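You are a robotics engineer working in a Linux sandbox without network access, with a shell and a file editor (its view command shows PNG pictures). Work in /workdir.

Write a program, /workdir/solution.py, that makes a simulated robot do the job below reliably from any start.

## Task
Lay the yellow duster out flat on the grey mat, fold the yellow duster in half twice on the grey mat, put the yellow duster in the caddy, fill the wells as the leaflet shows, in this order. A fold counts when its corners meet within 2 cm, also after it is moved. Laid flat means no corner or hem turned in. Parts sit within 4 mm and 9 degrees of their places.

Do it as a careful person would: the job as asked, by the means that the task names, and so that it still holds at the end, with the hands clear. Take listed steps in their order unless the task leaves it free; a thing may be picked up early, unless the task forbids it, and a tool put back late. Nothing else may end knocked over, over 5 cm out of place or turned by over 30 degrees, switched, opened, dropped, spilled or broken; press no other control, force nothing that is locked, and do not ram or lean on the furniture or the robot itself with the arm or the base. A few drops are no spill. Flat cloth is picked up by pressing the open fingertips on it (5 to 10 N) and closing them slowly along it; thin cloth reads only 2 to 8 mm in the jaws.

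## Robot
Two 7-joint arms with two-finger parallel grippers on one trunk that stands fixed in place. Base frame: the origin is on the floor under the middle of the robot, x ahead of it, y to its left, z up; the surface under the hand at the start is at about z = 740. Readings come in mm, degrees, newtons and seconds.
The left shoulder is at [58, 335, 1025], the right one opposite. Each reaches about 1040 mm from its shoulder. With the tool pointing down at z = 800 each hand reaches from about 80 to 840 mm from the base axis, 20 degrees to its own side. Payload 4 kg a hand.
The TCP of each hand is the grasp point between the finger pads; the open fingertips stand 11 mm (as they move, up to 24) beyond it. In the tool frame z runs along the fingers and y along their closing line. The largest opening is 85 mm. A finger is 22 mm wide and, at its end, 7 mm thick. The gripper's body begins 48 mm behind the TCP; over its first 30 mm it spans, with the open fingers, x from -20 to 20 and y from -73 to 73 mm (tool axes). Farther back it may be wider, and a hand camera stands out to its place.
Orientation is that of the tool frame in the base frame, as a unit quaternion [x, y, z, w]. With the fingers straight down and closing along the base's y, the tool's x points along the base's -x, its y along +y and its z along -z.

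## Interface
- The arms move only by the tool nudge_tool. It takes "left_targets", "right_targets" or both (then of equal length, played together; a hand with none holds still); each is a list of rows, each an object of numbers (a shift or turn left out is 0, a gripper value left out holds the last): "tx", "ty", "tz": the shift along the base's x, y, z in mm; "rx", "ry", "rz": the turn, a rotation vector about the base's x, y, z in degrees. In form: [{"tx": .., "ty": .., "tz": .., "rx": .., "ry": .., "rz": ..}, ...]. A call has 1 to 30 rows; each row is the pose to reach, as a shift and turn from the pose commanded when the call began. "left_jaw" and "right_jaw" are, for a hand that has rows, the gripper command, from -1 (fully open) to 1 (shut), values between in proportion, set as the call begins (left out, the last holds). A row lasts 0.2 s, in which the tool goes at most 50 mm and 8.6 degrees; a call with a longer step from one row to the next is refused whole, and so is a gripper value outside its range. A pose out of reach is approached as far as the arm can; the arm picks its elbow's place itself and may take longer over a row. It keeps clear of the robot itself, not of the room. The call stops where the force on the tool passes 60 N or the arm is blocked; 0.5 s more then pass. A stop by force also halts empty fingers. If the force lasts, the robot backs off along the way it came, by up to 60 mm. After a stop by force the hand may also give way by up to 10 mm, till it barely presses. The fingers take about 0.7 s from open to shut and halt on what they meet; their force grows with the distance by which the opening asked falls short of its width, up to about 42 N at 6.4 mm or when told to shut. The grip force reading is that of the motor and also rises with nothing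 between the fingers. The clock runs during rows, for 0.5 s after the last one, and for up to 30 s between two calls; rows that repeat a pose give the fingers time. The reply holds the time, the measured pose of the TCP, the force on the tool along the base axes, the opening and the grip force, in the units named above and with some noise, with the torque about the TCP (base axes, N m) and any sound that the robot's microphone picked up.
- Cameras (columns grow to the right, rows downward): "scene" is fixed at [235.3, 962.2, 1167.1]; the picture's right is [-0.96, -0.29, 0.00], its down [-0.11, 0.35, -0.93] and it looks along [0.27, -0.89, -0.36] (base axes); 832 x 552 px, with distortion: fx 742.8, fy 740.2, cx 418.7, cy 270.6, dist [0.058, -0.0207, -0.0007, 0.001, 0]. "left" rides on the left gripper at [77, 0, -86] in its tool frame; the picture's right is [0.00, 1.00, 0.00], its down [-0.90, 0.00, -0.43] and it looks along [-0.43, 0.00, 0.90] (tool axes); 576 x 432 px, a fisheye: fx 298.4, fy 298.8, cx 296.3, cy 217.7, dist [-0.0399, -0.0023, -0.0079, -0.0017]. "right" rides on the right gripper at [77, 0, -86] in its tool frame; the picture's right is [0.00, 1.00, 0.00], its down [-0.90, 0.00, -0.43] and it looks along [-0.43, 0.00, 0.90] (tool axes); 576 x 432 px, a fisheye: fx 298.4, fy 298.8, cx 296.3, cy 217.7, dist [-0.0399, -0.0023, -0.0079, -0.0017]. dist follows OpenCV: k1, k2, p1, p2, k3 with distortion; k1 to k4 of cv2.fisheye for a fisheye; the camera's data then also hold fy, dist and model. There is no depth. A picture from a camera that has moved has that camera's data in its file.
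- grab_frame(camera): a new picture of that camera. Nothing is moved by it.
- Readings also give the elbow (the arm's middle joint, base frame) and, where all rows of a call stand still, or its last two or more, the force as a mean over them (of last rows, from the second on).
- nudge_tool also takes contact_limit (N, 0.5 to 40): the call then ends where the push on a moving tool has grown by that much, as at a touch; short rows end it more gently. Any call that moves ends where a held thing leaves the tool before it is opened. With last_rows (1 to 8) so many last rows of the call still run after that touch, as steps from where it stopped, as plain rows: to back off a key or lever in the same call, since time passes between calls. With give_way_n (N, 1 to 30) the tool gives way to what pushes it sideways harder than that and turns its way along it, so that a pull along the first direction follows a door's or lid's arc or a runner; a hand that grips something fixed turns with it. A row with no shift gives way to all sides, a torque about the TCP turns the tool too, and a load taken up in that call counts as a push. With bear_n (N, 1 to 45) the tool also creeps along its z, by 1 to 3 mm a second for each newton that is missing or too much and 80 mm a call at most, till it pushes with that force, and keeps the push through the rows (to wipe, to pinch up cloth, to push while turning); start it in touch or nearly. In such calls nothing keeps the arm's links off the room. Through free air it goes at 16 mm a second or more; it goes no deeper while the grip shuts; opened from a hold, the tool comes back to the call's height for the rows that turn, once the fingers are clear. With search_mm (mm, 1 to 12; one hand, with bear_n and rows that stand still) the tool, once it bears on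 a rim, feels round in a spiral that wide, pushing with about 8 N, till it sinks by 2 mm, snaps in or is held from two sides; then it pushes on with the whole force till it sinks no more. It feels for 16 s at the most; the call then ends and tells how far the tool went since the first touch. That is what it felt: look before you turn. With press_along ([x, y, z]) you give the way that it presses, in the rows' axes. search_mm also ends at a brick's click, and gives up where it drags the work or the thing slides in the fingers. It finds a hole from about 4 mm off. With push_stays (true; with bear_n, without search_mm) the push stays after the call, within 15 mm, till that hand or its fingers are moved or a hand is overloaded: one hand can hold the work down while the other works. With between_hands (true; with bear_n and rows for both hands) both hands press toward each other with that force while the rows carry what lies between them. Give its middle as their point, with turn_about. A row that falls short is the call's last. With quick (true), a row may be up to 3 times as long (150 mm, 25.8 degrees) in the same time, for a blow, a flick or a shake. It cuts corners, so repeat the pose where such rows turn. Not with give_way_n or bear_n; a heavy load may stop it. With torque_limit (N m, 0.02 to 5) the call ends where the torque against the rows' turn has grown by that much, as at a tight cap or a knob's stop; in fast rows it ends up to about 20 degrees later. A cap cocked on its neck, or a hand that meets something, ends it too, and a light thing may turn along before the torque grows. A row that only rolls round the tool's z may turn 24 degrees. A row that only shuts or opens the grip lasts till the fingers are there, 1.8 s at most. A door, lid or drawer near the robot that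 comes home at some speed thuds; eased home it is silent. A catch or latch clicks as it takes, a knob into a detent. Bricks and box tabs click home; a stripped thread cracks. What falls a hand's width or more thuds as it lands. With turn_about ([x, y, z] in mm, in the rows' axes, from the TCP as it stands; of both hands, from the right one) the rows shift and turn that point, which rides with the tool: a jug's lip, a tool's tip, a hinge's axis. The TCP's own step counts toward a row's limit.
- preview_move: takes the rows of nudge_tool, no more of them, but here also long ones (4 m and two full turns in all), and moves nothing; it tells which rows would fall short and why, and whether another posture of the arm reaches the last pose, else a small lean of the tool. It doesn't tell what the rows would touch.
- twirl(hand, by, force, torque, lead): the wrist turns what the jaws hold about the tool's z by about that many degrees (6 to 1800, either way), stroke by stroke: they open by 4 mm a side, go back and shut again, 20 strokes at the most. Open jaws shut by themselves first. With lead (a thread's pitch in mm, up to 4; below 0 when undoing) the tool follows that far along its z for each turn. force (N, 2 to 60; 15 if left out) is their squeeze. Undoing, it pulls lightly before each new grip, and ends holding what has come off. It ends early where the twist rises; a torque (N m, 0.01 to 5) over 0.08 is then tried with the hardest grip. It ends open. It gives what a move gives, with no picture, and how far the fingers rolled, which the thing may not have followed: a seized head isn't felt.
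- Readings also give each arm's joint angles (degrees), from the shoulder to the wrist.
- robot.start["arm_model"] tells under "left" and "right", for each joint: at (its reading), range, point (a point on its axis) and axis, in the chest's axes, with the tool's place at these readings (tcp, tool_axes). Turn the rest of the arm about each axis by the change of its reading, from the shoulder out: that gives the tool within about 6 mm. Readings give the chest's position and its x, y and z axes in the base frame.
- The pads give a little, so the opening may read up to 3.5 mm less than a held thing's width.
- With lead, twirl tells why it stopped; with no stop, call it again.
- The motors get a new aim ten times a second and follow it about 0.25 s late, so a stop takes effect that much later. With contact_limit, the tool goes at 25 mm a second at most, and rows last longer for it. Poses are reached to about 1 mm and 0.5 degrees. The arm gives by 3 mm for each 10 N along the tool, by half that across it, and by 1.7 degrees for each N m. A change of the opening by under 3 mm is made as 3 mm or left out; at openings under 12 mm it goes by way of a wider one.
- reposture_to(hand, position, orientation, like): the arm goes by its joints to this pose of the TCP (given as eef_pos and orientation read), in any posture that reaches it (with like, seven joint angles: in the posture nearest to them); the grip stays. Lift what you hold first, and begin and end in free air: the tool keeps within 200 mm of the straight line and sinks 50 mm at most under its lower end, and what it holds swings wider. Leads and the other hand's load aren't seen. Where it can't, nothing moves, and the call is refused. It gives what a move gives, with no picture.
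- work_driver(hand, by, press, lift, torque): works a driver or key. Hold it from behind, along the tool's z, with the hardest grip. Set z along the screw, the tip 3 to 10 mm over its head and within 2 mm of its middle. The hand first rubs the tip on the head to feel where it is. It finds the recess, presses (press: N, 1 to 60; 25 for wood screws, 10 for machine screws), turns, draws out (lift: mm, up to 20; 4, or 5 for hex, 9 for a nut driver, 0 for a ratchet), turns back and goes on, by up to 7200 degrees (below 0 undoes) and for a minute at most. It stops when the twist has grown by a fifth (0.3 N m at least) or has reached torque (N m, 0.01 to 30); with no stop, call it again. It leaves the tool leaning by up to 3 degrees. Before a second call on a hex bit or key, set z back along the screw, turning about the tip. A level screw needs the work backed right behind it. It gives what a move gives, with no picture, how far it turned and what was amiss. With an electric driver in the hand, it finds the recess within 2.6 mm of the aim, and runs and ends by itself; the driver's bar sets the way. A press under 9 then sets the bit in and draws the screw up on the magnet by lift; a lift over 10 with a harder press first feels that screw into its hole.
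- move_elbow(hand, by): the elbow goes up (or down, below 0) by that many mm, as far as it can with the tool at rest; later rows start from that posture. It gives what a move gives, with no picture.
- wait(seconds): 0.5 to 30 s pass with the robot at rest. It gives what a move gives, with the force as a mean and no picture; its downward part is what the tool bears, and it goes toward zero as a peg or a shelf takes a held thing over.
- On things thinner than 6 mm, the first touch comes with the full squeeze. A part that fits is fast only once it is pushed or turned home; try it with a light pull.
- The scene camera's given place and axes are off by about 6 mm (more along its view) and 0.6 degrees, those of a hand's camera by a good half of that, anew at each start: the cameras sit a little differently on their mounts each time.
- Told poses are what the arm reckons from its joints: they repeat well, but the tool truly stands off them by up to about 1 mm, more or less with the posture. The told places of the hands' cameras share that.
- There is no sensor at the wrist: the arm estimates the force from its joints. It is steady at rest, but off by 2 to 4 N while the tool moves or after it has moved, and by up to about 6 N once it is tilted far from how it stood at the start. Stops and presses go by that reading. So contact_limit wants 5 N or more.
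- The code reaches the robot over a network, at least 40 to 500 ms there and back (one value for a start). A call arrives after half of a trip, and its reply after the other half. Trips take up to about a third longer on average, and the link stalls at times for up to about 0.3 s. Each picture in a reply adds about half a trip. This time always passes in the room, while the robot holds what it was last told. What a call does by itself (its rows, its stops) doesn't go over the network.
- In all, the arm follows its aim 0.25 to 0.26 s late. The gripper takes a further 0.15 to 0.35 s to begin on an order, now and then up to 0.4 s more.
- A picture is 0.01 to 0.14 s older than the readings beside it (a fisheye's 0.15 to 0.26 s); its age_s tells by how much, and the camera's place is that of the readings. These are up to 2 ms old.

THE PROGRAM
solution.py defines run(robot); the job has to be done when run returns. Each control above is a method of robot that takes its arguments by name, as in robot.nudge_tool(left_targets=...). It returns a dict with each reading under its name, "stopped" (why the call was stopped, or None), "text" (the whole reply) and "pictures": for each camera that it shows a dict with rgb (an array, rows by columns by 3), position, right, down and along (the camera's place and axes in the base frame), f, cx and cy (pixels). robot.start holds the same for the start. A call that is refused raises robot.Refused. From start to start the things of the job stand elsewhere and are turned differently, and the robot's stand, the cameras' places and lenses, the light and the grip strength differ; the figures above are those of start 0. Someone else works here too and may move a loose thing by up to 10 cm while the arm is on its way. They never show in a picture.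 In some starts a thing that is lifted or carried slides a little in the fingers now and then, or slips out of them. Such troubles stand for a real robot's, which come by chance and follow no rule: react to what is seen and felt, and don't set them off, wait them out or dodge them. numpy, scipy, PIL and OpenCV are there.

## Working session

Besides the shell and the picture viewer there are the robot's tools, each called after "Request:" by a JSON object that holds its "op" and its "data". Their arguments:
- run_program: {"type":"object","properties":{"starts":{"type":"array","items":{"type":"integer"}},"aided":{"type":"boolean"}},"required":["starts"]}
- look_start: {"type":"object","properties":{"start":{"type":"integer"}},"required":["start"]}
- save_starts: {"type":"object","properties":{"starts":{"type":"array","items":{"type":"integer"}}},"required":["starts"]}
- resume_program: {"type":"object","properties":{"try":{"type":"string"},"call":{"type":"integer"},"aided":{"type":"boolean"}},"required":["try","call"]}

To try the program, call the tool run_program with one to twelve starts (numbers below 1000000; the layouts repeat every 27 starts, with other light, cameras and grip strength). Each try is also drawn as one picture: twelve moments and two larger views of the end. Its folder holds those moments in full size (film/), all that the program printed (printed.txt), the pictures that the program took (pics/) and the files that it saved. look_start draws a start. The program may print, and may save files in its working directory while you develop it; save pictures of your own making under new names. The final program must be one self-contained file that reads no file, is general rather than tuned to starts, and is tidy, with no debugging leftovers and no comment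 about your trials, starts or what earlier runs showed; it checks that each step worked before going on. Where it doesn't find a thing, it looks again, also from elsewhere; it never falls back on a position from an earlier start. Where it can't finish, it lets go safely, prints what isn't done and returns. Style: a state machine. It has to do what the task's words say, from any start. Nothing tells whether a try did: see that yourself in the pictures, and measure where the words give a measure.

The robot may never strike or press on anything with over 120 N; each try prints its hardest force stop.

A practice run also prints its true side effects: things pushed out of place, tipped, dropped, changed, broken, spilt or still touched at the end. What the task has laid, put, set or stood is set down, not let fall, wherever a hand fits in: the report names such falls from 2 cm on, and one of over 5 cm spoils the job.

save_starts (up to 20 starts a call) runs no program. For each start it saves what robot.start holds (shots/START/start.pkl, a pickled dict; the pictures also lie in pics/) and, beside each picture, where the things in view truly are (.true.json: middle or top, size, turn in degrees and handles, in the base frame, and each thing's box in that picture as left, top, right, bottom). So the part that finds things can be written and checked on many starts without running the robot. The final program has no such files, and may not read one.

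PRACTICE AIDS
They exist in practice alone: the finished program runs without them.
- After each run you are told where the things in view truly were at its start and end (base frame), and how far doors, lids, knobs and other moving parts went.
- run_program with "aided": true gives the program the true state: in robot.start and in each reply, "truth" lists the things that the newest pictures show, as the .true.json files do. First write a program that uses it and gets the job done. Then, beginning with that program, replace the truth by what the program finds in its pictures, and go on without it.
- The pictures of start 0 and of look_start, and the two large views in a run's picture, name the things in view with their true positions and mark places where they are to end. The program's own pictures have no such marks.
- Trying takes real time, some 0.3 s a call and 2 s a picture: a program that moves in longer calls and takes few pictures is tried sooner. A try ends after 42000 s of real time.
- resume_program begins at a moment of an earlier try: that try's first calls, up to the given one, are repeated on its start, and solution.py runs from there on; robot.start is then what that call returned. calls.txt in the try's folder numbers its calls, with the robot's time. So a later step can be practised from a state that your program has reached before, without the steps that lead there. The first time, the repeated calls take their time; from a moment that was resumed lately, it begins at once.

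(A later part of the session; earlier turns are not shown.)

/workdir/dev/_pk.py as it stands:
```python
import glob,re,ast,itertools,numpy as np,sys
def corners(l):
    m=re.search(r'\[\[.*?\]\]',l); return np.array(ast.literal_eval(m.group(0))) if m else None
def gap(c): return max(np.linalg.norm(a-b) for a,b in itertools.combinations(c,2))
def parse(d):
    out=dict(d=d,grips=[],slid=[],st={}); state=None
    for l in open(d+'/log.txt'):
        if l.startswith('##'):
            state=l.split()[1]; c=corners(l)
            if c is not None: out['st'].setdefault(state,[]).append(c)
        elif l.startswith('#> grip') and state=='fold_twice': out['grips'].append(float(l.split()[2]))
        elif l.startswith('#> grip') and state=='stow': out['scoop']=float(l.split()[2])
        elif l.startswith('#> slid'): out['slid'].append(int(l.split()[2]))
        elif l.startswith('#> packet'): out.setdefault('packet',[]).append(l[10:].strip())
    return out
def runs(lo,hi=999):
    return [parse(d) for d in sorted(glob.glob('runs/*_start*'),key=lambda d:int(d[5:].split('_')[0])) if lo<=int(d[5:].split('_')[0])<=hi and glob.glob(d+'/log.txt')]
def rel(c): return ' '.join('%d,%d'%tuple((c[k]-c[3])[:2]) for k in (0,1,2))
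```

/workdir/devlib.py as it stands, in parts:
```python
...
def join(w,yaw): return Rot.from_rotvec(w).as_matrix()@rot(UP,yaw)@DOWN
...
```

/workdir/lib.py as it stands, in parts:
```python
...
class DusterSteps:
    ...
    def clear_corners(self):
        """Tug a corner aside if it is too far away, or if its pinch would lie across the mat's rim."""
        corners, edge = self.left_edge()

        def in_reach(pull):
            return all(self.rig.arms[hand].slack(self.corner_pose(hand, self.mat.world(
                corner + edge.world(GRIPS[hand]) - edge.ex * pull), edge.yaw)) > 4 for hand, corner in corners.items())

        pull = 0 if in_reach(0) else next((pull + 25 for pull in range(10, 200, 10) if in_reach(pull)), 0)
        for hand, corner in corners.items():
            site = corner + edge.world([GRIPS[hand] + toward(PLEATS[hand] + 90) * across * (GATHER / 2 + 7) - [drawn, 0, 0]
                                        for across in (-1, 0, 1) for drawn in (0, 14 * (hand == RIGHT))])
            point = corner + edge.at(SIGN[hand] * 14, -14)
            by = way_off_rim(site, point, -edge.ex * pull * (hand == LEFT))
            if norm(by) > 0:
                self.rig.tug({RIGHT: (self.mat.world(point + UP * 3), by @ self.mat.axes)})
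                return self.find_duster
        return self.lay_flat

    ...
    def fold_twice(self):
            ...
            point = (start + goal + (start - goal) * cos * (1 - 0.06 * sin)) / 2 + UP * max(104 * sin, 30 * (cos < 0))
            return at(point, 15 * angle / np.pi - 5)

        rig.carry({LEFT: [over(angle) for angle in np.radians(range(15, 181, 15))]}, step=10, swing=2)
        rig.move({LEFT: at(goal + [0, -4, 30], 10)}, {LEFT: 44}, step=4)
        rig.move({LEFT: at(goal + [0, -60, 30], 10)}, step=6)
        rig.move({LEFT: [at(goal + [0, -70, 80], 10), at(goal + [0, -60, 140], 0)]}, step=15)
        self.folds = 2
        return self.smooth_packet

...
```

Request:
{"op": "run_program", "data": {"starts": [703,723,724,707,704,706,730,731,732,733,734,735], "aided": true}}

```text
start 703: the program ran to its end; ended at 394 s after 186 calls; force stops 0; side effects: none; picture: runs/125_start703/film.png
truly, at the start (base frame, mm): yellow duster middle [610.0, -315.0, 741.0], its own corners [[811.0, -407.0, 741.0], [704.0, -124.0, 742.0], [419.0, -227.0, 741.0], [527.0, -496.0, 724.0]], 100% lying open; grey mat top [445.0, -8.0, 744.0], turned -94.0 degrees; caddy top [381.0, 320.0, 746.0], turned -90.0 degrees; caddy middle [430.0, 320.0, 755.0], turned -90.0 degrees; silver paint bottle middle [367.0, 637.0, 755.0], turned 178.0 degrees; gold paint bottle middle [548.0, 549.0, 783.0], turned -95.0 degrees; black paint bottle middle [460.0, 585.0, 783.0], turned 9.0 degrees; white glue bottle middle [543.0, 485.0, 792.0], turned -95.0 degrees; red paint dauber middle [366.0, 445.0, 766.0], turned -9.0 degrees; blue paint dauber middle [396.0, 503.0, 776.0], turned 39.0 degrees; green paint dauber middle [268.0, 599.0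, 751.0], turned 86.0 degrees; orange paint dauber middle [386.0, 561.0, 776.0], turned -119.0 degrees; grey mat middle [445.0, -8.0, 742.0], turned -94.0 degrees; bottle board middle [441.0, 526.0, 743.0], turned -95.0 degrees; caddy leaflet middle [762.0, 304.0, 873.0], turned -89.0 degrees; red painting t-shirt middle [669.0, 887.0, 772.0], its own corners (two of the hem, then the upper outer ends) [[664.0, 966.0, 741.0], [674.0, 894.0, 741.0], [571.0, 838.0, 741.0], [746.0, 942.0, 741.0]], the middle of its top edge [647.0, 804.0, 745.0], 21% lying open
truly, at the end (base frame, mm): yellow duster middle [381.0, 325.0, 750.0], its own corners [[448.0, 245.0, 748.0], [457.0, 255.0, 747.0], [458.0, 259.0, 751.0], [447.0, 251.0, 747.0]], 26% lying open; grey mat top [445.0, -9.0, 744.0], turned -93.0 degrees; caddy top [381.0, 320.0, 746.0], turned -90.0 degrees; caddy middle [430.0, 320.0, 755.0], turned -90.0 degrees; silver paint bottle middle [367.0, 637.0, 755.0], turned 178.0 degrees; gold paint bottle middle [548.0, 549.0, 783.0], turned -95.0 degrees; black paint bottle middle [460.0, 585.0, 783.0], turned 9.0 degrees; white glue bottle middle [543.0, 485.0, 792.0], turned -95.0 degrees; red paint dauber middle [366.0, 445.0, 766.0], turned -9.0 degrees; blue paint dauber middle [396.0, 503.0, 776.0], turned 39.0 degrees; green paint dauber middle [268.0, 599.0, 751.0], turned 86.0 degrees; orange paint dauber middle [386.0, 561.0, 776.0], turned -119.0 degrees; bottle board middle [441.0, 526.0, 743.0], turned -95.0 degrees; caddy leaflet middle [762.0, 304.0, 873.0], turned -89.0 degrees; grey mat middle [445.0, -9.0, 742.0], turned -93.0 degrees

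start 723: the program ran to its end; ended at 376 s after 194 calls; force stops 0; side effects: none; picture: runs/125_start723/film.png
truly, at the start (base frame, mm): yellow duster middle [807.0, -435.0, 741.0], its own corners [[990.0, -553.0, 741.0], [924.0, -257.0, 742.0], [629.0, -328.0, 741.0], [709.0, -598.0, 719.0]], 100% lying open; grey mat top [588.0, -125.0, 744.0], turned -89.0 degrees; caddy top [518.0, 210.0, 746.0], turned -88.0 degrees; caddy middle [567.0, 211.0, 755.0], turned -88.0 degrees; silver paint bottle middle [618.0, 361.0, 783.0], turned -133.0 degrees; gold paint bottle middle [736.0, 431.0, 777.0], turned 92.0 degrees; black paint bottle middle [607.0, 417.0, 783.0], turned -161.0 degrees; white glue bottle middle [710.0, 378.0, 792.0], turned -159.0 degrees; red paint dauber middle [569.0, 523.0, 751.0], turned 3.0 degrees; blue paint dauber middle [564.0, 462.0, 776.0], turned -2.0 degrees; green paint dauber middle [445.0, 383.0, 776.0], turned 34.0 degrees; orange paint dauber middle [490.0, 330.0, 768.0], turned -102.0 degrees; grey mat middle [588.0, -125.0, 742.0], turned -89.0 degrees; bottle board middle [568.0, 420.0, 743.0], turned -90.0 degrees
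truly, at the end (base frame, mm): yellow duster middle [517.0, 216.0, 749.0], its own corners [[586.0, 138.0, 747.0], [589.0, 147.0, 753.0], [590.0, 148.0, 756.0], [585.0, 147.0, 747.0]], 28% lying open; grey mat top [588.0, -125.0, 744.0], turned -89.0 degrees; caddy top [518.0, 210.0, 746.0], turned -88.0 degrees; caddy middle [567.0, 211.0, 755.0], turned -88.0 degrees; silver paint bottle middle [618.0, 361.0, 783.0], turned -133.0 degrees; gold paint bottle middle [736.0, 431.0, 777.0], turned 92.0 degrees; black paint bottle middle [607.0, 417.0, 783.0], turned -161.0 degrees; white glue bottle middle [710.0, 378.0, 792.0], turned -159.0 degrees; red paint dauber middle [569.0, 523.0, 751.0], turned 3.0 degrees; blue paint dauber middle [564.0, 462.0, 776.0], turned -2.0 degrees; green paint dauber middle [445.0, 383.0, 776.0], turned 34.0 degrees; orange paint dauber middle [490.0, 330.0, 768.0], turned -102.0 degrees; bottle board middle [568.0, 420.0, 743.0], turned -90.0 degrees; caddy leaflet middle [917.0, 253.0, 873.0], turned -97.0 degrees; grey mat middle [588.0, -125.0, 742.0], turned -89.0 degrees

start 724: the program ran to its end; ended at 613 s after 339 calls; force stops 0; side effects: none; picture: runs/125_start724/film.png
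truly, at the start (base frame, mm): yellow duster middle [771.0, -455.0, 740.0], its own corners [[966.0, -560.0, 741.0], [877.0, -271.0, 742.0], [585.0, -356.0, 741.0], [685.0, -599.0, 763.0]], 100% lying open; grey mat top [595.0, -124.0, 744.0], turned -86.0 degrees; caddy top [528.0, 214.0, 746.0], turned -88.0 degrees; caddy middle [577.0, 216.0, 755.0], turned -88.0 degrees; silver paint bottle middle [631.0, 457.0, 783.0], turned 150.0 degrees; gold paint bottle middle [711.0, 435.0, 783.0], turned -167.0 degrees; black paint bottle middle [493.0, 527.0, 755.0], turned 178.0 degrees; white glue bottle middle [606.0, 376.0, 792.0], turned 28.0 degrees; red paint dauber middle [495.0, 362.0, 776.0], turned 30.0 degrees; blue paint dauber middle [698.0, 525.0, 751.0], turned 178.0 degrees; green paint dauber middle [453.0, 441.0, 776.0], turned 150.0 degrees; orange paint dauber middle [720.0, 377.0, 776.0], turned -115.0 degrees; grey mat middle [595.0, -124.0, 742.0], turned -86.0 degrees; bottle board middle [587.0, 419.0, 743.0], turned -88.0 degrees
truly, at the end (base frame, mm): yellow duster middle [520.0, 225.0, 751.0], its own corners [[544.0, 142.0, 747.0], [593.0, 190.0, 761.0], [592.0, 143.0, 757.0], [599.0, 169.0, 748.0]], 30% lying open; grey mat top [595.0, -124.0, 744.0], turned -86.0 degrees; caddy top [528.0, 214.0, 746.0], turned -88.0 degrees; caddy middle [577.0, 216.0, 755.0], turned -88.0 degrees; silver paint bottle middle [631.0, 457.0, 783.0], turned 150.0 degrees; gold paint bottle middle [711.0, 435.0, 783.0], turned -167.0 degrees; black paint bottle middle [493.0, 527.0, 755.0], turned 178.0 degrees; white glue bottle middle [606.0, 376.0, 792.0], turned 28.0 degrees; red paint dauber middle [495.0, 362.0, 776.0], turned 30.0 degrees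; blue paint dauber middle [698.0, 525.0, 751.0], turned 178.0 degrees; green paint dauber middle [453.0, 441.0, 776.0], turned 150.0 degrees; orange paint dauber middle [720.0, 377.0, 776.0], turned -115.0 degrees; bottle board middle [587.0, 419.0, 743.0], turned -88.0 degrees; caddy leaflet middle [917.0, 268.0, 873.0], turned -95.0 degrees; grey mat middle [595.0, -124.0, 742.0], turned -86.0 degrees
check_strip: the duster is not folded in half
check_stowed: the duster does not lie folded in the caddy

start 707: the program ran to its end; ended at 381 s after 182 calls; force stops 0; side effects: none; picture: runs/125_start707/film.png
truly, at the start (base frame, mm): yellow duster middle [663.0, -317.0, 741.0], its own corners [[849.0, -437.0, 741.0], [784.0, -142.0, 742.0], [486.0, -201.0, 741.0], [551.0, -496.0, 737.0]], 100% lying open; grey mat top [533.0, -8.0, 744.0], turned -90.0 degrees; caddy top [499.0, 313.0, 746.0], turned -87.0 degrees; caddy middle [548.0, 316.0, 755.0], turned -87.0 degrees; silver paint bottle middle [499.0, 631.0, 755.0], turned -2.0 degrees; gold paint bottle middle [613.0, 535.0, 783.0], turned -123.0 degrees; black paint bottle middle [568.0, 466.0, 783.0], turned 18.0 degrees; white glue bottle middle [656.0, 466.0, 792.0], turned 77.0 degrees; red paint dauber middle [564.0, 521.0, 776.0], turned 51.0 degrees; blue paint dauber middle [422.0, 580.0, 776.0], turned 170.0 degrees; green paint dauber middle [491.0, 473.0, 776.0], turned 153.0 degrees; orange paint dauber middle [350.0, 482.0, 751.0], turned -84.0 degrees; bottle board middle [530.0, 520.0, 743.0], turned -90.0 degrees; grey mat middle [533.0, -8.0, 742.0], turned -90.0 degrees; caddy leaflet middle [830.0, 340.0, 873.0], turned -90.0 degrees
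truly, at the end (base frame, mm): yellow duster middle [498.0, 317.0, 751.0], its own corners [[573.0, 246.0, 749.0], [569.0, 247.0, 749.0], [572.0, 251.0, 754.0], [570.0, 250.0, 747.0]], 26% lying open; grey mat top [533.0, -8.0, 744.0], turned -90.0 degrees; caddy top [499.0, 313.0, 746.0], turned -87.0 degrees; caddy middle [548.0, 316.0, 755.0], turned -87.0 degrees; silver paint bottle middle [499.0, 631.0, 755.0], turned -2.0 degrees; gold paint bottle middle [613.0, 535.0, 783.0], turned -123.0 degrees; black paint bottle middle [568.0, 466.0, 783.0], turned 18.0 degrees; white glue bottle middle [656.0, 466.0, 792.0], turned 77.0 degrees; red paint dauber middle [564.0, 521.0, 776.0], turned 51.0 degrees; blue paint dauber middle [422.0, 580.0, 776.0], turned 170.0 degrees; green paint dauber middle [491.0, 473.0, 776.0], turned 153.0 degrees; orange paint dauber middle [350.0, 482.0, 751.0], turned -84.0 degrees; caddy leaflet middle [830.0, 340.0, 873.0], turned -90.0 degrees; bottle board middle [530.0, 520.0, 743.0], turned -90.0 degrees; grey mat middle [533.0, -8.0, 742.0], turned -90.0 degrees

start 704: the program ran to its end; ended at 355 s after 180 calls; force stops 0; side effects: sk cloth is still touched; picture: runs/125_start704/film.png
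truly, at the start (base frame, mm): yellow duster middle [649.0, -412.0, 741.0], its own corners [[855.0, -491.0, 741.0], [731.0, -215.0, 745.0], [452.0, -335.0, 741.0], [577.0, -594.0, 723.0]], 100% lying open; grey mat top [545.0, -109.0, 744.0], turned -89.0 degrees; caddy top [459.0, 208.0, 746.0], turned -90.0 degrees; caddy middle [508.0, 209.0, 755.0], turned -90.0 degrees; silver paint bottle middle [593.0, 531.0, 755.0], turned -2.0 degrees; gold paint bottle middle [659.0, 533.0, 755.0], turned -1.0 degrees; black paint bottle middle [522.0, 455.0, 783.0], turned 90.0 degrees; white glue bottle middle [668.0, 364.0, 792.0], turned -117.0 degrees; red paint dauber middle [717.0, 472.0, 751.0], turned -79.0 degrees; blue paint dauber middle [469.0, 439.0, 776.0], turned 22.0 degrees; green paint dauber middle [434.0, 388.0, 776.0], turned -89.0 degrees; orange paint dauber middle [363.0, 394.0, 751.0], turned -85.0 degrees; bottle board middle [538.0, 422.0, 743.0], turned -89.0 degrees; grey mat middle [545.0, -109.0, 742.0], turned -89.0 degrees; caddy leaflet middle [854.0, 225.0, 873.0], turned -89.0 degrees
truly, at the end (base frame, mm): yellow duster middle [469.0, -198.0, 748.0], its own corners [[546.0, -273.0, 746.0], [519.0, -287.0, 745.0], [522.0, -278.0, 755.0], [539.0, -264.0, 745.0]], 27% lying open; grey mat top [546.0, -110.0, 744.0], turned -89.0 degrees; caddy top [459.0, 208.0, 746.0], turned -90.0 degrees; caddy middle [508.0, 209.0, 755.0], turned -90.0 degrees; silver paint bottle middle [593.0, 531.0, 755.0], turned -2.0 degrees; gold paint bottle middle [659.0, 533.0, 755.0], turned -1.0 degrees; black paint bottle middle [522.0, 455.0, 783.0], turned 90.0 degrees; white glue bottle middle [668.0, 364.0, 792.0], turned -117.0 degrees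; red paint dauber middle [717.0, 472.0, 751.0], turned -79.0 degrees; blue paint dauber middle [469.0, 439.0, 776.0], turned 22.0 degrees; green paint dauber middle [434.0, 388.0, 776.0], turned -89.0 degrees; orange paint dauber middle [363.0, 394.0, 751.0], turned -85.0 degrees; grey mat middle [546.0, -110.0, 742.0], turned -89.0 degrees
stow: the left hand does not hold the duster

start 706: the program ran to its end; ended at 372 s after 192 calls; force stops 0; side effects: none; picture: runs/125_start706/film.png
truly, at the start (base frame, mm): yellow duster middle [841.0, -373.0, 740.0], its own corners [[994.0, -534.0, 741.0], [1001.0, -232.0, 742.0], [698.0, -219.0, 741.0], [690.0, -521.0, 741.0]], 100% lying open; grey mat top [635.0, -36.0, 744.0], turned -90.0 degrees; caddy top [581.0, 270.0, 746.0], turned -90.0 degrees; caddy middle [630.0, 270.0, 755.0], turned -90.0 degrees; silver paint bottle middle [824.0, 424.0, 755.0], turned 91.0 degrees; gold paint bottle middle [724.0, 511.0, 783.0], turned 76.0 degrees; black paint bottle middle [653.0, 533.0, 783.0], turned -126.0 degrees; white glue bottle middle [486.0, 496.0, 792.0], turned 146.0 degrees; red paint dauber middle [534.0, 386.0, 770.0], turned 103.0 degrees; blue paint dauber middle [526.0, 446.0, 776.0], turned 13.0 degrees; green paint dauber middle [452.0, 444.0, 751.0], turned -96.0 degrees; orange paint dauber middle [694.0, 386.0, 770.0], turned 22.0 degrees; bottle board middle [630.0, 470.0, 743.0], turned -90.0 degrees; grey mat middle [635.0, -36.0, 742.0], turned -90.0 degrees
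truly, at the end (base frame, mm): yellow duster middle [580.0, 275.0, 749.0], its own corners [[647.0, 193.0, 748.0], [651.0, 202.0, 748.0], [648.0, 205.0, 756.0], [644.0, 201.0, 747.0]], 26% lying open; grey mat top [635.0, -36.0, 744.0], turned -90.0 degrees; caddy top [581.0, 270.0, 746.0], turned -90.0 degrees; caddy middle [630.0, 270.0, 755.0], turned -90.0 degrees; silver paint bottle middle [824.0, 424.0, 755.0], turned 91.0 degrees; gold paint bottle middle [724.0, 511.0, 783.0], turned 76.0 degrees; black paint bottle middle [653.0, 533.0, 783.0], turned -126.0 degrees; white glue bottle middle [486.0, 496.0, 792.0], turned 146.0 degrees; red paint dauber middle [534.0, 386.0, 770.0], turned 103.0 degrees; blue paint dauber middle [526.0, 446.0, 776.0], turned 13.0 degrees; green paint dauber middle [452.0, 444.0, 751.0], turned -96.0 degrees; orange paint dauber middle [694.0, 386.0, 770.0], turned 22.0 degrees; bottle board middle [630.0, 470.0, 743.0], turned -90.0 degrees; caddy leaflet middle [950.0, 232.0, 873.0], turned -93.0 degrees; grey mat middle [635.0, -36.0, 742.0], turned -90.0 degrees

start 730: the program ran to its end; ended at 306 s after 170 calls; force stops 0; side effects: none; picture: runs/125_start730/film.png
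truly, at the start (base frame, mm): yellow duster middle [610.0, -315.0, 741.0], its own corners [[811.0, -407.0, 741.0], [704.0, -124.0, 742.0], [419.0, -227.0, 741.0], [527.0, -496.0, 724.0]], 100% lying open; grey mat top [445.0, -8.0, 744.0], turned -94.0 degrees; caddy top [381.0, 320.0, 746.0], turned -90.0 degrees; caddy middle [430.0, 320.0, 755.0], turned -90.0 degrees; silver paint bottle middle [367.0, 637.0, 755.0], turned 178.0 degrees; gold paint bottle middle [548.0, 549.0, 783.0], turned -95.0 degrees; black paint bottle middle [460.0, 585.0, 783.0], turned 9.0 degrees; white glue bottle middle [543.0, 485.0, 792.0], turned -95.0 degrees; red paint dauber middle [366.0, 445.0, 766.0], turned -9.0 degrees; blue paint dauber middle [396.0, 503.0, 776.0], turned 39.0 degrees; green paint dauber middle [268.0, 599.0, 751.0], turned 86.0 degrees; orange paint dauber middle [386.0, 561.0, 776.0], turned -119.0 degrees; grey mat middle [445.0, -8.0, 742.0], turned -94.0 degrees; bottle board middle [441.0, 526.0, 743.0], turned -95.0 degrees; caddy leaflet middle [762.0, 304.0, 873.0], turned -89.0 degrees
truly, at the end (base frame, mm): yellow duster middle [378.0, 322.0, 749.0], its own corners [[451.0, 243.0, 747.0], [446.0, 245.0, 748.0], [442.0, 250.0, 756.0], [448.0, 255.0, 747.0]], 27% lying open; grey mat top [445.0, -8.0, 744.0], turned -94.0 degrees; caddy top [381.0, 320.0, 746.0], turned -90.0 degrees; caddy middle [430.0, 320.0, 755.0], turned -90.0 degrees; silver paint bottle middle [367.0, 637.0, 755.0], turned 178.0 degrees; gold paint bottle middle [548.0, 549.0, 783.0], turned -95.0 degrees; black paint bottle middle [460.0, 585.0, 783.0], turned 9.0 degrees; white glue bottle middle [543.0, 485.0, 792.0], turned -95.0 degrees; red paint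 dauber middle [366.0, 445.0, 766.0], turned -9.0 degrees; blue paint dauber middle [396.0, 503.0, 776.0], turned 39.0 degrees; green paint dauber middle [268.0, 599.0, 751.0], turned 86.0 degrees; orange paint dauber middle [386.0, 561.0, 776.0], turned -119.0 degrees; bottle board middle [441.0, 526.0, 743.0], turned -95.0 degrees; caddy leaflet middle [762.0, 304.0, 873.0], turned -89.0 degrees; grey mat middle [445.0, -8.0, 742.0], turned -94.0 degrees

start 731: the program ran to its end; ended at 446 s after 187 calls; force stops 0; side effects: none; picture: runs/125_start731/film.png
truly, at the start (base frame, mm): yellow duster middle [649.0, -412.0, 741.0], its own corners [[855.0, -491.0, 741.0], [731.0, -215.0, 745.0], [452.0, -335.0, 741.0], [577.0, -594.0, 723.0]], 100% lying open; grey mat top [545.0, -109.0, 744.0], turned -89.0 degrees; caddy top [459.0, 208.0, 746.0], turned -90.0 degrees; caddy middle [508.0, 209.0, 755.0], turned -90.0 degrees; silver paint bottle middle [593.0, 531.0, 755.0], turned -2.0 degrees; gold paint bottle middle [659.0, 533.0, 755.0], turned -1.0 degrees; black paint bottle middle [522.0, 455.0, 783.0], turned 90.0 degrees; white glue bottle middle [668.0, 364.0, 792.0], turned -117.0 degrees; red paint dauber middle [717.0, 472.0, 751.0], turned -79.0 degrees; blue paint dauber middle [469.0, 439.0, 776.0], turned 22.0 degrees; green paint dauber middle [434.0, 388.0, 776.0], turned -89.0 degrees; orange paint dauber middle [363.0, 394.0, 751.0], turned -85.0 degrees; grey mat middle [545.0, -109.0, 742.0], turned -89.0 degrees; bottle board middle [538.0, 422.0, 743.0], turned -89.0 degrees
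truly, at the end (base frame, mm): yellow duster middle [460.0, 215.0, 749.0], its own corners [[531.0, 135.0, 748.0], [531.0, 144.0, 749.0], [531.0, 146.0, 755.0], [529.0, 144.0, 747.0]], 26% lying open; grey mat top [545.0, -109.0, 744.0], turned -89.0 degrees; caddy top [459.0, 208.0, 746.0], turned -90.0 degrees; caddy middle [508.0, 209.0, 755.0], turned -90.0 degrees; silver paint bottle middle [593.0, 531.0, 755.0], turned -2.0 degrees; gold paint bottle middle [659.0, 533.0, 755.0], turned -1.0 degrees; black paint bottle middle [522.0, 455.0, 783.0], turned 90.0 degrees; white glue bottle middle [668.0, 364.0, 792.0], turned -117.0 degrees; red paint dauber middle [717.0, 472.0, 751.0], turned -79.0 degrees; blue paint dauber middle [469.0, 439.0, 776.0], turned 22.0 degrees; green paint dauber middle [434.0, 388.0, 776.0], turned -89.0 degrees; orange paint dauber middle [363.0, 394.0, 751.0], turned -85.0 degrees; bottle board middle [538.0, 422.0, 743.0], turned -89.0 degrees; caddy leaflet middle [854.0, 225.0, 873.0], turned -89.0 degrees; grey mat middle [545.0, -109.0, 742.0], turned -89.0 degrees

start 732: the program ran to its end; ended at 385 s after 191 calls; force stops 0; side effects: none; picture: runs/125_start732/film.png
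truly, at the start (base frame, mm): yellow duster middle [668.0, -355.0, 741.0], its own corners [[882.0, -410.0, 741.0], [727.0, -151.0, 742.0], [464.0, -300.0, 741.0], [616.0, -549.0, 727.0]], 100% lying open; grey mat top [488.0, -52.0, 744.0], turned -92.0 degrees; caddy top [438.0, 261.0, 746.0], turned -87.0 degrees; caddy middle [487.0, 264.0, 755.0], turned -87.0 degrees; silver paint bottle middle [381.0, 506.0, 783.0], turned -108.0 degrees; gold paint bottle middle [594.0, 572.0, 755.0], turned 179.0 degrees; black paint bottle middle [663.0, 438.0, 755.0], turned 93.0 degrees; white glue bottle middle [572.0, 455.0, 792.0], turned -84.0 degrees; red paint dauber middle [291.0, 506.0, 751.0], turned -89.0 degrees; blue paint dauber middle [506.0, 497.0, 776.0], turned -174.0 degrees; green paint dauber middle [305.0, 419.0, 751.0], turned 90.0 degrees; orange paint dauber middle [529.0, 586.0, 751.0], turned 178.0 degrees; grey mat middle [488.0, -52.0, 742.0], turned -92.0 degrees; bottle board middle [480.0, 470.0, 743.0], turned -90.0 degrees; caddy leaflet middle [822.0, 271.0, 873.0], turned -100.0 degrees
truly, at the end (base frame, mm): yellow duster middle [437.0, 271.0, 750.0], its own corners [[511.0, 194.0, 748.0], [511.0, 201.0, 748.0], [507.0, 201.0, 755.0], [508.0, 202.0, 747.0]], 26% lying open; grey mat top [489.0, -52.0, 744.0], turned -92.0 degrees; caddy top [438.0, 261.0, 746.0], turned -87.0 degrees; caddy middle [487.0, 264.0, 755.0], turned -87.0 degrees; silver paint bottle middle [381.0, 506.0, 783.0], turned -108.0 degrees; gold paint bottle middle [594.0, 572.0, 755.0], turned 179.0 degrees; black paint bottle middle [663.0, 438.0, 755.0], turned 93.0 degrees; white glue bottle middle [572.0, 455.0, 792.0], turned -84.0 degrees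; red paint dauber middle [291.0, 506.0, 751.0], turned -89.0 degrees; blue paint dauber middle [506.0, 497.0, 776.0], turned -174.0 degrees; green paint dauber middle [305.0, 419.0, 751.0], turned 90.0 degrees; orange paint dauber middle [529.0, 586.0, 751.0], turned 178.0 degrees; bottle board middle [480.0, 470.0, 743.0], turned -90.0 degrees; caddy leaflet middle [822.0, 271.0, 873.0], turned -100.0 degrees; grey mat middle [489.0, -52.0, 742.0], turned -92.0 degrees

start 733: the program ran to its end; ended at 521 s after 278 calls; force stops 0; side effects: none; picture: runs/125_start733/film.png
truly, at the start (base frame, mm): yellow duster middle [841.0, -373.0, 740.0], its own corners [[994.0, -534.0, 741.0], [1001.0, -232.0, 742.0], [698.0, -219.0, 741.0], [690.0, -521.0, 741.0]], 100% lying open; grey mat top [635.0, -36.0, 744.0], turned -90.0 degrees; caddy top [581.0, 270.0, 746.0], turned -90.0 degrees; caddy middle [630.0, 270.0, 755.0], turned -90.0 degrees; silver paint bottle middle [824.0, 424.0, 755.0], turned 91.0 degrees; gold paint bottle middle [724.0, 511.0, 783.0], turned 76.0 degrees; black paint bottle middle [653.0, 533.0, 783.0], turned -126.0 degrees; white glue bottle middle [486.0, 496.0, 792.0], turned 146.0 degrees; red paint dauber middle [534.0, 386.0, 770.0], turned 103.0 degrees; blue paint dauber middle [526.0, 446.0, 776.0], turned 13.0 degrees; green paint dauber middle [452.0, 444.0, 751.0], turned -96.0 degrees; orange paint dauber middle [694.0, 386.0, 770.0], turned 22.0 degrees; grey mat middle [635.0, -36.0, 742.0], turned -90.0 degrees
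truly, at the end (base frame, mm): yellow duster middle [584.0, 271.0, 751.0], its own corners [[651.0, 181.0, 747.0], [627.0, 180.0, 748.0], [635.0, 191.0, 755.0], [632.0, 188.0, 747.0]], 27% lying open; grey mat top [635.0, -36.0, 744.0], turned -90.0 degrees; caddy top [581.0, 270.0, 746.0], turned -90.0 degrees; caddy middle [630.0, 270.0, 755.0], turned -90.0 degrees; silver paint bottle middle [824.0, 424.0, 755.0], turned 91.0 degrees; gold paint bottle middle [724.0, 511.0, 783.0], turned 76.0 degrees; black paint bottle middle [653.0, 533.0, 783.0], turned -126.0 degrees; white glue bottle middle [486.0, 496.0, 792.0], turned 146.0 degrees; red paint dauber middle [534.0, 386.0, 770.0], turned 103.0 degrees; blue paint dauber middle [526.0, 446.0, 776.0], turned 13.0 degrees; green paint dauber middle [452.0, 444.0, 751.0], turned -96.0 degrees; orange paint dauber middle [694.0, 386.0, 770.0], turned 22.0 degrees; bottle board middle [630.0, 470.0, 743.0], turned -90.0 degrees; caddy leaflet middle [950.0, 232.0, 873.0], turned -93.0 degrees; grey mat middle [635.0, -36.0, 742.0], turned -90.0 degrees

start 734: the program ran to its end; ended at 376 s after 189 calls; force stops 0; side effects: none; picture: runs/125_start734/film.png
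truly, at the start (base frame, mm): yellow duster middle [663.0, -317.0, 741.0], its own corners [[849.0, -437.0, 741.0], [784.0, -142.0, 742.0], [486.0, -201.0, 741.0], [551.0, -496.0, 737.0]], 100% lying open; grey mat top [533.0, -8.0, 744.0], turned -90.0 degrees; caddy top [499.0, 313.0, 746.0], turned -87.0 degrees; caddy middle [548.0, 316.0, 755.0], turned -87.0 degrees; silver paint bottle middle [499.0, 631.0, 755.0], turned -2.0 degrees; gold paint bottle middle [613.0, 535.0, 783.0], turned -123.0 degrees; black paint bottle middle [568.0, 466.0, 783.0], turned 18.0 degrees; white glue bottle middle [656.0, 466.0, 792.0], turned 77.0 degrees; red paint dauber middle [564.0, 521.0, 776.0], turned 51.0 degrees; blue paint dauber middle [422.0, 580.0, 776.0], turned 170.0 degrees; green paint dauber middle [491.0, 473.0, 776.0], turned 153.0 degrees; orange paint dauber middle [350.0, 482.0, 751.0], turned -84.0 degrees; grey mat middle [533.0, -8.0, 742.0], turned -90.0 degrees; bottle board middle [530.0, 520.0, 743.0], turned -90.0 degrees; caddy leaflet middle [830.0, 340.0, 873.0], turned -90.0 degrees
truly, at the end (base frame, mm): yellow duster middle [497.0, 321.0, 749.0], its own corners [[566.0, 241.0, 749.0], [569.0, 248.0, 749.0], [567.0, 253.0, 755.0], [564.0, 251.0, 748.0]], 26% lying open; grey mat top [533.0, -8.0, 744.0], turned -90.0 degrees; caddy top [499.0, 313.0, 746.0], turned -87.0 degrees; caddy middle [548.0, 316.0, 755.0], turned -87.0 degrees; silver paint bottle middle [499.0, 631.0, 755.0], turned -2.0 degrees; gold paint bottle middle [613.0, 535.0, 783.0], turned -123.0 degrees; black paint bottle middle [568.0, 466.0, 783.0], turned 18.0 degrees; white glue bottle middle [656.0, 466.0, 792.0], turned 77.0 degrees; red paint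 dauber middle [564.0, 521.0, 776.0], turned 51.0 degrees; blue paint dauber middle [422.0, 580.0, 776.0], turned 170.0 degrees; green paint dauber middle [491.0, 473.0, 776.0], turned 153.0 degrees; orange paint dauber middle [350.0, 482.0, 751.0], turned -84.0 degrees; caddy leaflet middle [830.0, 340.0, 873.0], turned -90.0 degrees; bottle board middle [530.0, 520.0, 743.0], turned -90.0 degrees; grey mat middle [533.0, -8.0, 742.0], turned -90.0 degrees

start 735: the program ran to its end; ended at 429 s after 206 calls; force stops 0; side effects: none; picture: runs/125_start735/film.png
truly, at the start (base frame, mm): yellow duster middle [724.0, -471.0, 740.0], its own corners [[910.0, -591.0, 741.0], [846.0, -295.0, 742.0], [548.0, -355.0, 741.0], [613.0, -649.0, 736.0]], 100% lying open; grey mat top [541.0, -152.0, 744.0], turned -86.0 degrees; caddy top [467.0, 170.0, 746.0], turned -92.0 degrees; caddy middle [516.0, 169.0, 755.0], turned -92.0 degrees; silver paint bottle middle [371.0, 411.0, 755.0], turned -93.0 degrees; gold paint bottle middle [651.0, 418.0, 783.0], turned -175.0 degrees; black paint bottle middle [549.0, 432.0, 783.0], turned -51.0 degrees; white glue bottle middle [650.0, 322.0, 792.0], turned 84.0 degrees; red paint dauber middle [376.0, 324.0, 751.0], turned -91.0 degrees; blue paint dauber middle [602.0, 330.0, 776.0], turned 96.0 degrees; green paint dauber middle [472.0, 345.0, 776.0], turned 34.0 degrees; orange paint dauber middle [459.0, 411.0, 776.0], turned 13.0 degrees; bottle board middle [560.0, 376.0, 743.0], turned -93.0 degrees; grey mat middle [541.0, -152.0, 742.0], turned -86.0 degrees; caddy leaflet middle [874.0, 186.0, 873.0], turned -94.0 degrees
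truly, at the end (base frame, mm): yellow duster middle [470.0, 167.0, 750.0], its own corners [[537.0, 90.0, 748.0], [540.0, 88.0, 748.0], [546.0, 105.0, 756.0], [534.0, 98.0, 747.0]], 27% lying open; grey mat top [542.0, -152.0, 744.0], turned -86.0 degrees; caddy top [467.0, 170.0, 746.0], turned -92.0 degrees; caddy middle [516.0, 169.0, 755.0], turned -92.0 degrees; silver paint bottle middle [371.0, 411.0, 755.0], turned -93.0 degrees; gold paint bottle middle [651.0, 418.0, 783.0], turned -175.0 degrees; black paint bottle middle [549.0, 432.0, 783.0], turned -51.0 degrees; white glue bottle middle [650.0, 322.0, 792.0], turned 84.0 degrees; red paint dauber middle [376.0, 324.0, 751.0], turned -91.0 degrees; blue paint dauber middle [602.0, 330.0, 776.0], turned 96.0 degrees; green paint dauber middle [472.0, 345.0, 776.0], turned 34.0 degrees; orange paint dauber middle [459.0, 411.0, 776.0], turned 13.0 degrees; bottle board middle [560.0, 376.0, 743.0], turned -93.0 degrees; grey mat middle [542.0, -152.0, 742.0], turned -86.0 degrees; caddy leaflet middle [874.0, 186.0, 873.0], turned -94.0 degrees
```

```bash
cd /workdir; cat > dev/_pr.py <<'E'
exec(open('dev/_pk.py').read())
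def report(lo,hi=999):
  for r in runs(lo,hi):
    s=r['st']; o=[r['d'][5:].replace('start',''),'lays %d str %d tugs %d'%(len(s.get('lay_flat',[])),len(s.get('stretch',[])),len(s.get('check_strip',[]))-1)]
    if 'fold_twice' in s: b=s['fold_twice'][-1]; o+=['strip %d,%d %d,%d'%(*(b[0]-b[3])[:2],*(b[1]-b[2])[:2]),r['grips']]
    if 'smooth_packet' in s: o+=['| fold',rel(s['smooth_packet'][0])]
    if 'stow' in s: o+=['| pat',rel(s['stow'][0]),'(%d)'%gap(s['stow'][0]),r.get('scoop'),r['slid']]
    if 'check_stowed' in s: o+=['| in',' > '.join('%s z%d (%d)'%(rel(c),c[2,2]-c[3,2],gap(c)) for c in s['check_stowed'][:3])]
    print(*o)
E
python -c "exec(open('dev/_pr.py').read()); report(125)"; for s in 724 704 733; do echo == $s; grep "^##\|^#>\|^!!" runs/125_start$s/log.txt | cut -c1-130 | sed -n '4,200p' | grep -v "^## stretch" ; done
```

```text
125_732 lays 1 str 2 tugs 1 strip -3,-9 -1,-6 [2.9] | fold -2,-12 1,-3 -3,2 | pat -2,-12 1,-5 -3,-6 (12) 2.4 [4, 4] | in 4,-7 3,3 -1,3 z10 (14) > 4,-8 3,-1 -1,-1 z8 (11)
125_735 lays 1 str 2 tugs 1 strip -2,-8 1,-5 [9.5, 2.4] | fold 1,-10 4,-18 2,-1 | pat 1,-10 4,-19 3,-12 (19) 1.7 [12, 14] | in 2,-8 6,-8 13,10 z10 (22) > 2,-8 5,-10 12,7 z9 (20)
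125_724 lays 1 str 2 tugs 11 strip -49,-54 14,-35 [1.9] | fold -59,-63 -13,-13 -5,-55 | pat -58,-62 -10,-11 -4,-63 (84) 2.4 [] | in -57,-23 -5,21 -9,-26 z9 (69)
125_723 lays 1 str 2 tugs 1 strip -5,-11 -4,-5 [4.0] | fold -2,-15 0,-7 4,0 | pat -3,-15 1,-9 3,-6 (15) 2.5 [6, 6] | in 1,-8 4,1 6,4 z10 (16) > 1,-9 4,0 5,1 z9 (14)
125_733 lays 1 str 2 tugs 5 strip 15,-53 3,-5 [2.4] | fold 10,-55 -5,-53 1,-42 | pat 9,-55 -9,-58 -3,-52 (58) 2.4 [7, 6] | in 19,-7 -4,-5 4,6 z8 (23) > 19,-7 -5,-8 3,3 z8 (24)
125_730 lays 1 str 2 tugs 0 strip 0,-15 4,-7 [3.6] | fold 1,-16 -5,-17 -8,-4 | pat 1,-16 -5,-18 -9,-12 (18) 2.0 [13, 12] | in 4,-12 -1,-9 -5,-3 z13 (18) > 4,-12 -1,-10 -5,-6 z9 (14)
125_704 lays 1 str 2 tugs 1 strip 4,-8 2,-4 [3.4] | fold 7,-9 -18,-25 -15,-13 | pat 7,-9 -18,-27 -15,-20 (32) 1.1 []
125_706 lays 1 str 2 tugs 1 strip -2,-7 1,-3 [3.7] | fold 0,-11 5,-2 3,7 | pat 0,-11 5,-6 2,0 (15) 2.4 [8, 6] | in 3,-8 7,0 4,7 z12 (18) > 3,-8 7,0 4,4 z9 (14)
125_703 lays 1 str 2 tugs 1 strip -6,-10 -2,-4 [3.6] | fold -5,-12 5,-3 5,5 | pat -5,-12 5,-5 7,1 (18) 2.2 [8, 5] | in 3,-6 11,4 12,10 z5 (18) > 2,-6 10,4 11,8 z4 (16)
125_707 lays 1 str 2 tugs 1 strip -1,-7 0,-4 [3.5] | fold 0,-7 -5,-15 -1,2 | pat 0,-8 -5,-16 -1,-5 (16) 2.0 [2, 2] | in 3,-4 -1,-3 2,5 z10 (12) > 3,-4 -1,-3 2,1 z7 (7)
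125_731 lays 1 str 2 tugs 1 strip -1,-13 0,-4 [3.6] | fold 0,-14 1,-10 1,-3 | pat 0,-16 1,-11 0,-7 (16) 2.8 [4, 5] | in 2,-9 3,1 3,5 z11 (17) > 1,-9 2,0 2,2 z8 (13)
125_734 lays 1 str 2 tugs 1 strip -3,-14 1,-6 [3.1] | fold -1,-17 2,-11 0,-3 | pat -3,-20 1,-14 -1,-9 (20) 2.0 [8, 10] | in 3,-9 6,-1 5,5 z11 (17) > 2,-10 5,-3 3,2 z7 (13)
== 724
## lay_flat 13 [[343, -461, -3], [273, -167, -2], [-24, -232, -3], [60, -481, 19]] top 19 open 1.00
## check_flat 43 [[165, -108, 1], [144, 147, 1], [-131, 185, 23], [-138, -100, 1]] top 27 open 0.91
#> [271. 299. 295. 300.] [17. 23. 14.  2.] 0.834
## check_flat 55 [[155, -166, 1], [138, 132, 1], [-155, 129, 9], [-146, -168, 1]] top 9 open 1.00
#> [295. 292. 297. 298.] [8. 4. 3. 7.] 0.934
## check_flat 67 [[163, -146, 1], [153, 152, 1], [-146, 150, 6], [-137, -147, 1]] top 6 open 1.00
#> [293. 295. 295. 298.] [10.  3.  3.  6.] 0.93
## fold_once 74 [[163, -146, 1], [153, 152, 1], [-146, 150, 6], [-137, -147, 1]] top 6 open 1.00
#> lost [] 1.6 1.9
## check_strip 99 [[-10, -164, 1], [3, 135, 1], [-45, 165, 1], [-19, -133, 1]] top 16 open 0.54
#> strip 4 0 6
## check_strip 114 [[-21, -169, 1], [0, 129, 1], [-45, 164, 1], [-19, -133, 1]] top 23 open 0.54
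#> strip 4 0 6
## check_strip 130 [[-31, -174, 1], [-4, 123, 1], [-44, 164, 1], [-19, -133, 3]] top 28 open 0.55
#> strip 4 0 6
## check_strip 145 [[-41, -179, 1], [-6, 119, 1], [-45, 164, 1], [-19, -133, 4]] top 30 open 0.54
#> strip 4 0 6
## check_strip 160 [[-50, -183, 1], [-8, 113, 1], [-45, 164, 1], [-19, -133, 5]] top 30 open 0.55
#> strip 4 0 6
## check_strip 175 [[-57, -188, 1], [-10, 107, 1], [-45, 164, 1], [-19, -133, 5]] top 30 open 0.55
!! check_strip the duster is not folded in half
## recover_duster 182 [[-57, -188, 1], [-10, 107, 1], [-45, 164, 1], [-19, -133, 5]] top 30 open 0.55
## check_strip 190 [[-57, -188, 1], [-10, 107, 1], [-45, 164, 1], [-19, -133, 5]] top 30 open 0.55
#> strip 4 -53 6
## check_strip 205 [[-66, -142, 1], [-19, 149, 1], [-45, 165, 1], [-37, -108, 16]] top 29 open 0.48
#> strip 4 0 6
## check_strip 220 [[-74, -148, 1], [-21, 145, 1], [-45, 165, 1], [-38, -106, 18]] top 28 open 0.49
#> strip 4 0 6
## check_strip 236 [[-79, -151, 1], [-24, 141, 1], [-45, 165, 1], [-40, -102, 21]] top 31 open 0.49
#> strip 4 0 6
## check_strip 251 [[-81, -154, 1], [-28, 135, 1], [-45, 164, 1], [-38, -102, 20]] top 31 open 0.50
#> strip 4 0 6
## check_strip 266 [[-86, -156, 1], [-31, 129, 2], [-45, 164, 1], [-37, -102, 17]] top 31 open 0.51
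#> strip 4 0 6
## fold_twice 276 [[-86, -156, 1], [-31, 129, 2], [-45, 164, 1], [-37, -102, 17]] top 31 open 0.51
#> grip 1.9 0.0
## smooth_packet 299 [[-87, -159, 1], [-41, -109, 33], [-33, -151, 18], [-28, -96, 1]] top 36 open 0.28
#> packet [184. 166.] 4
## stow 314 [[-86, -159, 1], [-38, -108, 13], [-32, -160, 4], [-28, -97, 1]] top 34 open 0.29
#> packet [183. 167.] 4
#> grip 2.4
## check_stowed 337 [[-32, 268, 3], [20, 312, 17], [16, 265, 13], [25, 291, 4]] top 30 open 0.30
#> stowed [186. 186.] [-13.  -4.   8.] [106.  97.]
!! check_stowed the duster does not lie folded in the caddy
## end 339 [[-32, 268, 3], [20, 312, 17], [16, 265, 13], [25, 291, 4]] top 30 open 0.30
== 704
## find_duster 18 [[306, -367, -3], [166, -100, 2], [-100, -224, -3], [32, -484, -21]] top 8 open 1.00
## clear_corners 20 [[306, -367, -3], [166, -100, 2], [-100, -224, -3], [32, -484, -21]] top 8 open 1.00
## lay_flat 20 [[306, -367, -3], [166, -100, 2], [-100, -224, -3], [32, -484, -21]] top 8 open 1.00
## check_flat 43 [[168, -107, 1], [150, 160, 1], [-132, 186, 20], [-136, -103, 1]] top 26 open 0.90
#> [271. 297. 297. 299.] [12. 24. 15.  4.] 0.834
## check_flat 55 [[156, -165, 1], [143, 134, 3], [-155, 132, 8], [-147, -168, 1]] top 8 open 1.00
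#> [296. 297. 299. 302.] [11.  5.  4.  7.] 0.941
## check_flat 67 [[162, -150, 1], [151, 151, 3], [-150, 147, 5], [-140, -153, 1]] top 5 open 1.00
#> [298. 301. 299. 301.] [12.  4.  3.  7.] 0.951
## fold_once 74 [[162, -150, 1], [151, 151, 3], [-150, 147, 5], [-140, -153, 1]] top 5 open 1.00
#> lost [] 1.9 1.5
## check_strip 98 [[2, -161, 1], [5, 141, 4], [1, 144, 1], [-10, -153, 1]] top 14 open 0.53
#> strip 2 -6 6
## check_strip 113 [[-6, -161, 2], [3, 140, 4], [1, 144, 1], [-10, -153, 1]] top 13 open 0.52
#> strip 0 -6 1
## fold_twice 123 [[-6, -161, 2], [3, 140, 4], [1, 144, 1], [-10, -153, 1]] top 13 open 0.52
#> grip 3.4 0.0
## smooth_packet 148 [[-2, -163, 2], [-27, -179, 8], [-24, -167, 16], [-9, -154, 1]] top 25 open 0.28
#> packet [159. 165.] -5
## stow 164 [[-2, -163, 2], [-27, -181, 2], [-24, -174, 10], [-9, -154, 1]] top 24 open 0.28
#> packet [159. 163.] -5
#> grip 1.1
!! stow the left hand does not hold the duster
## end 180 [[-2, -163, 2], [-30, -176, 1], [-26, -168, 11], [-9, -154, 1]] top 23 open 0.27
== 733
## find_duster 19 [[356, -498, -3], [364, -196, -2], [61, -185, -3], [52, -485, -3]] top -2 open 1.00
## clear_corners 23 [[356, -498, -3], [364, -196, -2], [61, -185, -3], [52, -485, -3]] top -2 open 1.00
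## lay_flat 23 [[356, -498, -3], [364, -196, -2], [61, -185, -3], [52, -485, -3]] top -2 open 1.00
## check_flat 53 [[168, -107, 1], [143, 165, 1], [-130, 186, 21], [-136, -106, 1]] top 26 open 0.92
#> [269. 293. 299. 303.] [14. 24. 11.  5.] 0.837
## check_flat 65 [[151, -170, 1], [143, 131, 8], [-155, 132, 7], [-150, -169, 1]] top 8 open 1.00
#> [300. 300. 301. 299.] [10.  6.  4.  9.] 0.945
## check_flat 77 [[158, -156, 1], [150, 146, 3], [-152, 144, 4], [-145, -158, 1]] top 4 open 1.00
#> [299. 302. 299. 302.] [12.  3.  4.  7.] 0.953
## fold_once 84 [[158, -156, 1], [150, 146, 3], [-152, 144, 4], [-145, -158, 1]] top 4 open 1.00
#> lost ['right'] 2.0 0.0
#> lost [] 2.0 2.0
## check_strip 122 [[-33, -159, 1], [-23, 136, 5], [-25, 128, 1], [-86, -117, 7]] top 24 open 0.49
#> strip 4 0 6
## check_strip 137 [[-42, -165, 1], [-26, 133, 5], [-25, 128, 1], [-83, -116, 2]] top 26 open 0.49
#> strip 4 0 6
## check_strip 152 [[-49, -169, 1], [-29, 131, 5], [-25, 128, 1], [-85, -116, 2]] top 25 open 0.48
#> strip 0 -3 6
## check_strip 167 [[-57, -171, 1], [-26, 128, 5], [-25, 128, 1], [-85, -116, 1]] top 25 open 0.49
#> strip 0 -6 6
## check_strip 183 [[-65, -172, 1], [-24, 125, 5], [-25, 128, 1], [-86, -116, 1]] top 26 open 0.49
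#> strip -2 -7 6
## check_strip 198 [[-71, -169, 1], [-22, 124, 5], [-25, 129, 1], [-86, -116, 1]] top 24 open 0.48
#> strip 0 -9 6
## fold_twice 208 [[-71, -169, 1], [-22, 124, 5], [-25, 129, 1], [-86, -116, 1]] top 24 open 0.48
#> grip 2.4 0.0
## smooth_packet 231 [[-74, -170, 1], [-89, -168, 15], [-83, -157, 20], [-84, -115, 0]] top 27 open 0.26
#> packet [161. 152.] -16
## stow 247 [[-74, -170, 1], [-92, -173, 1], [-86, -167, 5], [-83, -115, 1]] top 22 open 0.27
#> packet [155. 155.] -12
#> grip 2.4
## check_stowed 268 [[14, 217, 3], [-9, 219, 5], [-1, 230, 11], [-5, 224, 3]] top 25 open 0.27
#> stowed [160. 161.] [4. 1. 8.] [86. 89.]
#> slid 7
## check_stowed 276 [[14, 217, 3], [-10, 216, 4], [-2, 227, 11], [-5, 224, 3]] top 26 open 0.27
#> stowed [162. 160.] [4. 0. 8.] [87. 90.]
#> slid 6
## end 278 [[14, 217, 3], [-10, 216, 4], [-2, 227, 11], [-5, 224, 3]] top 26 open 0.27
```

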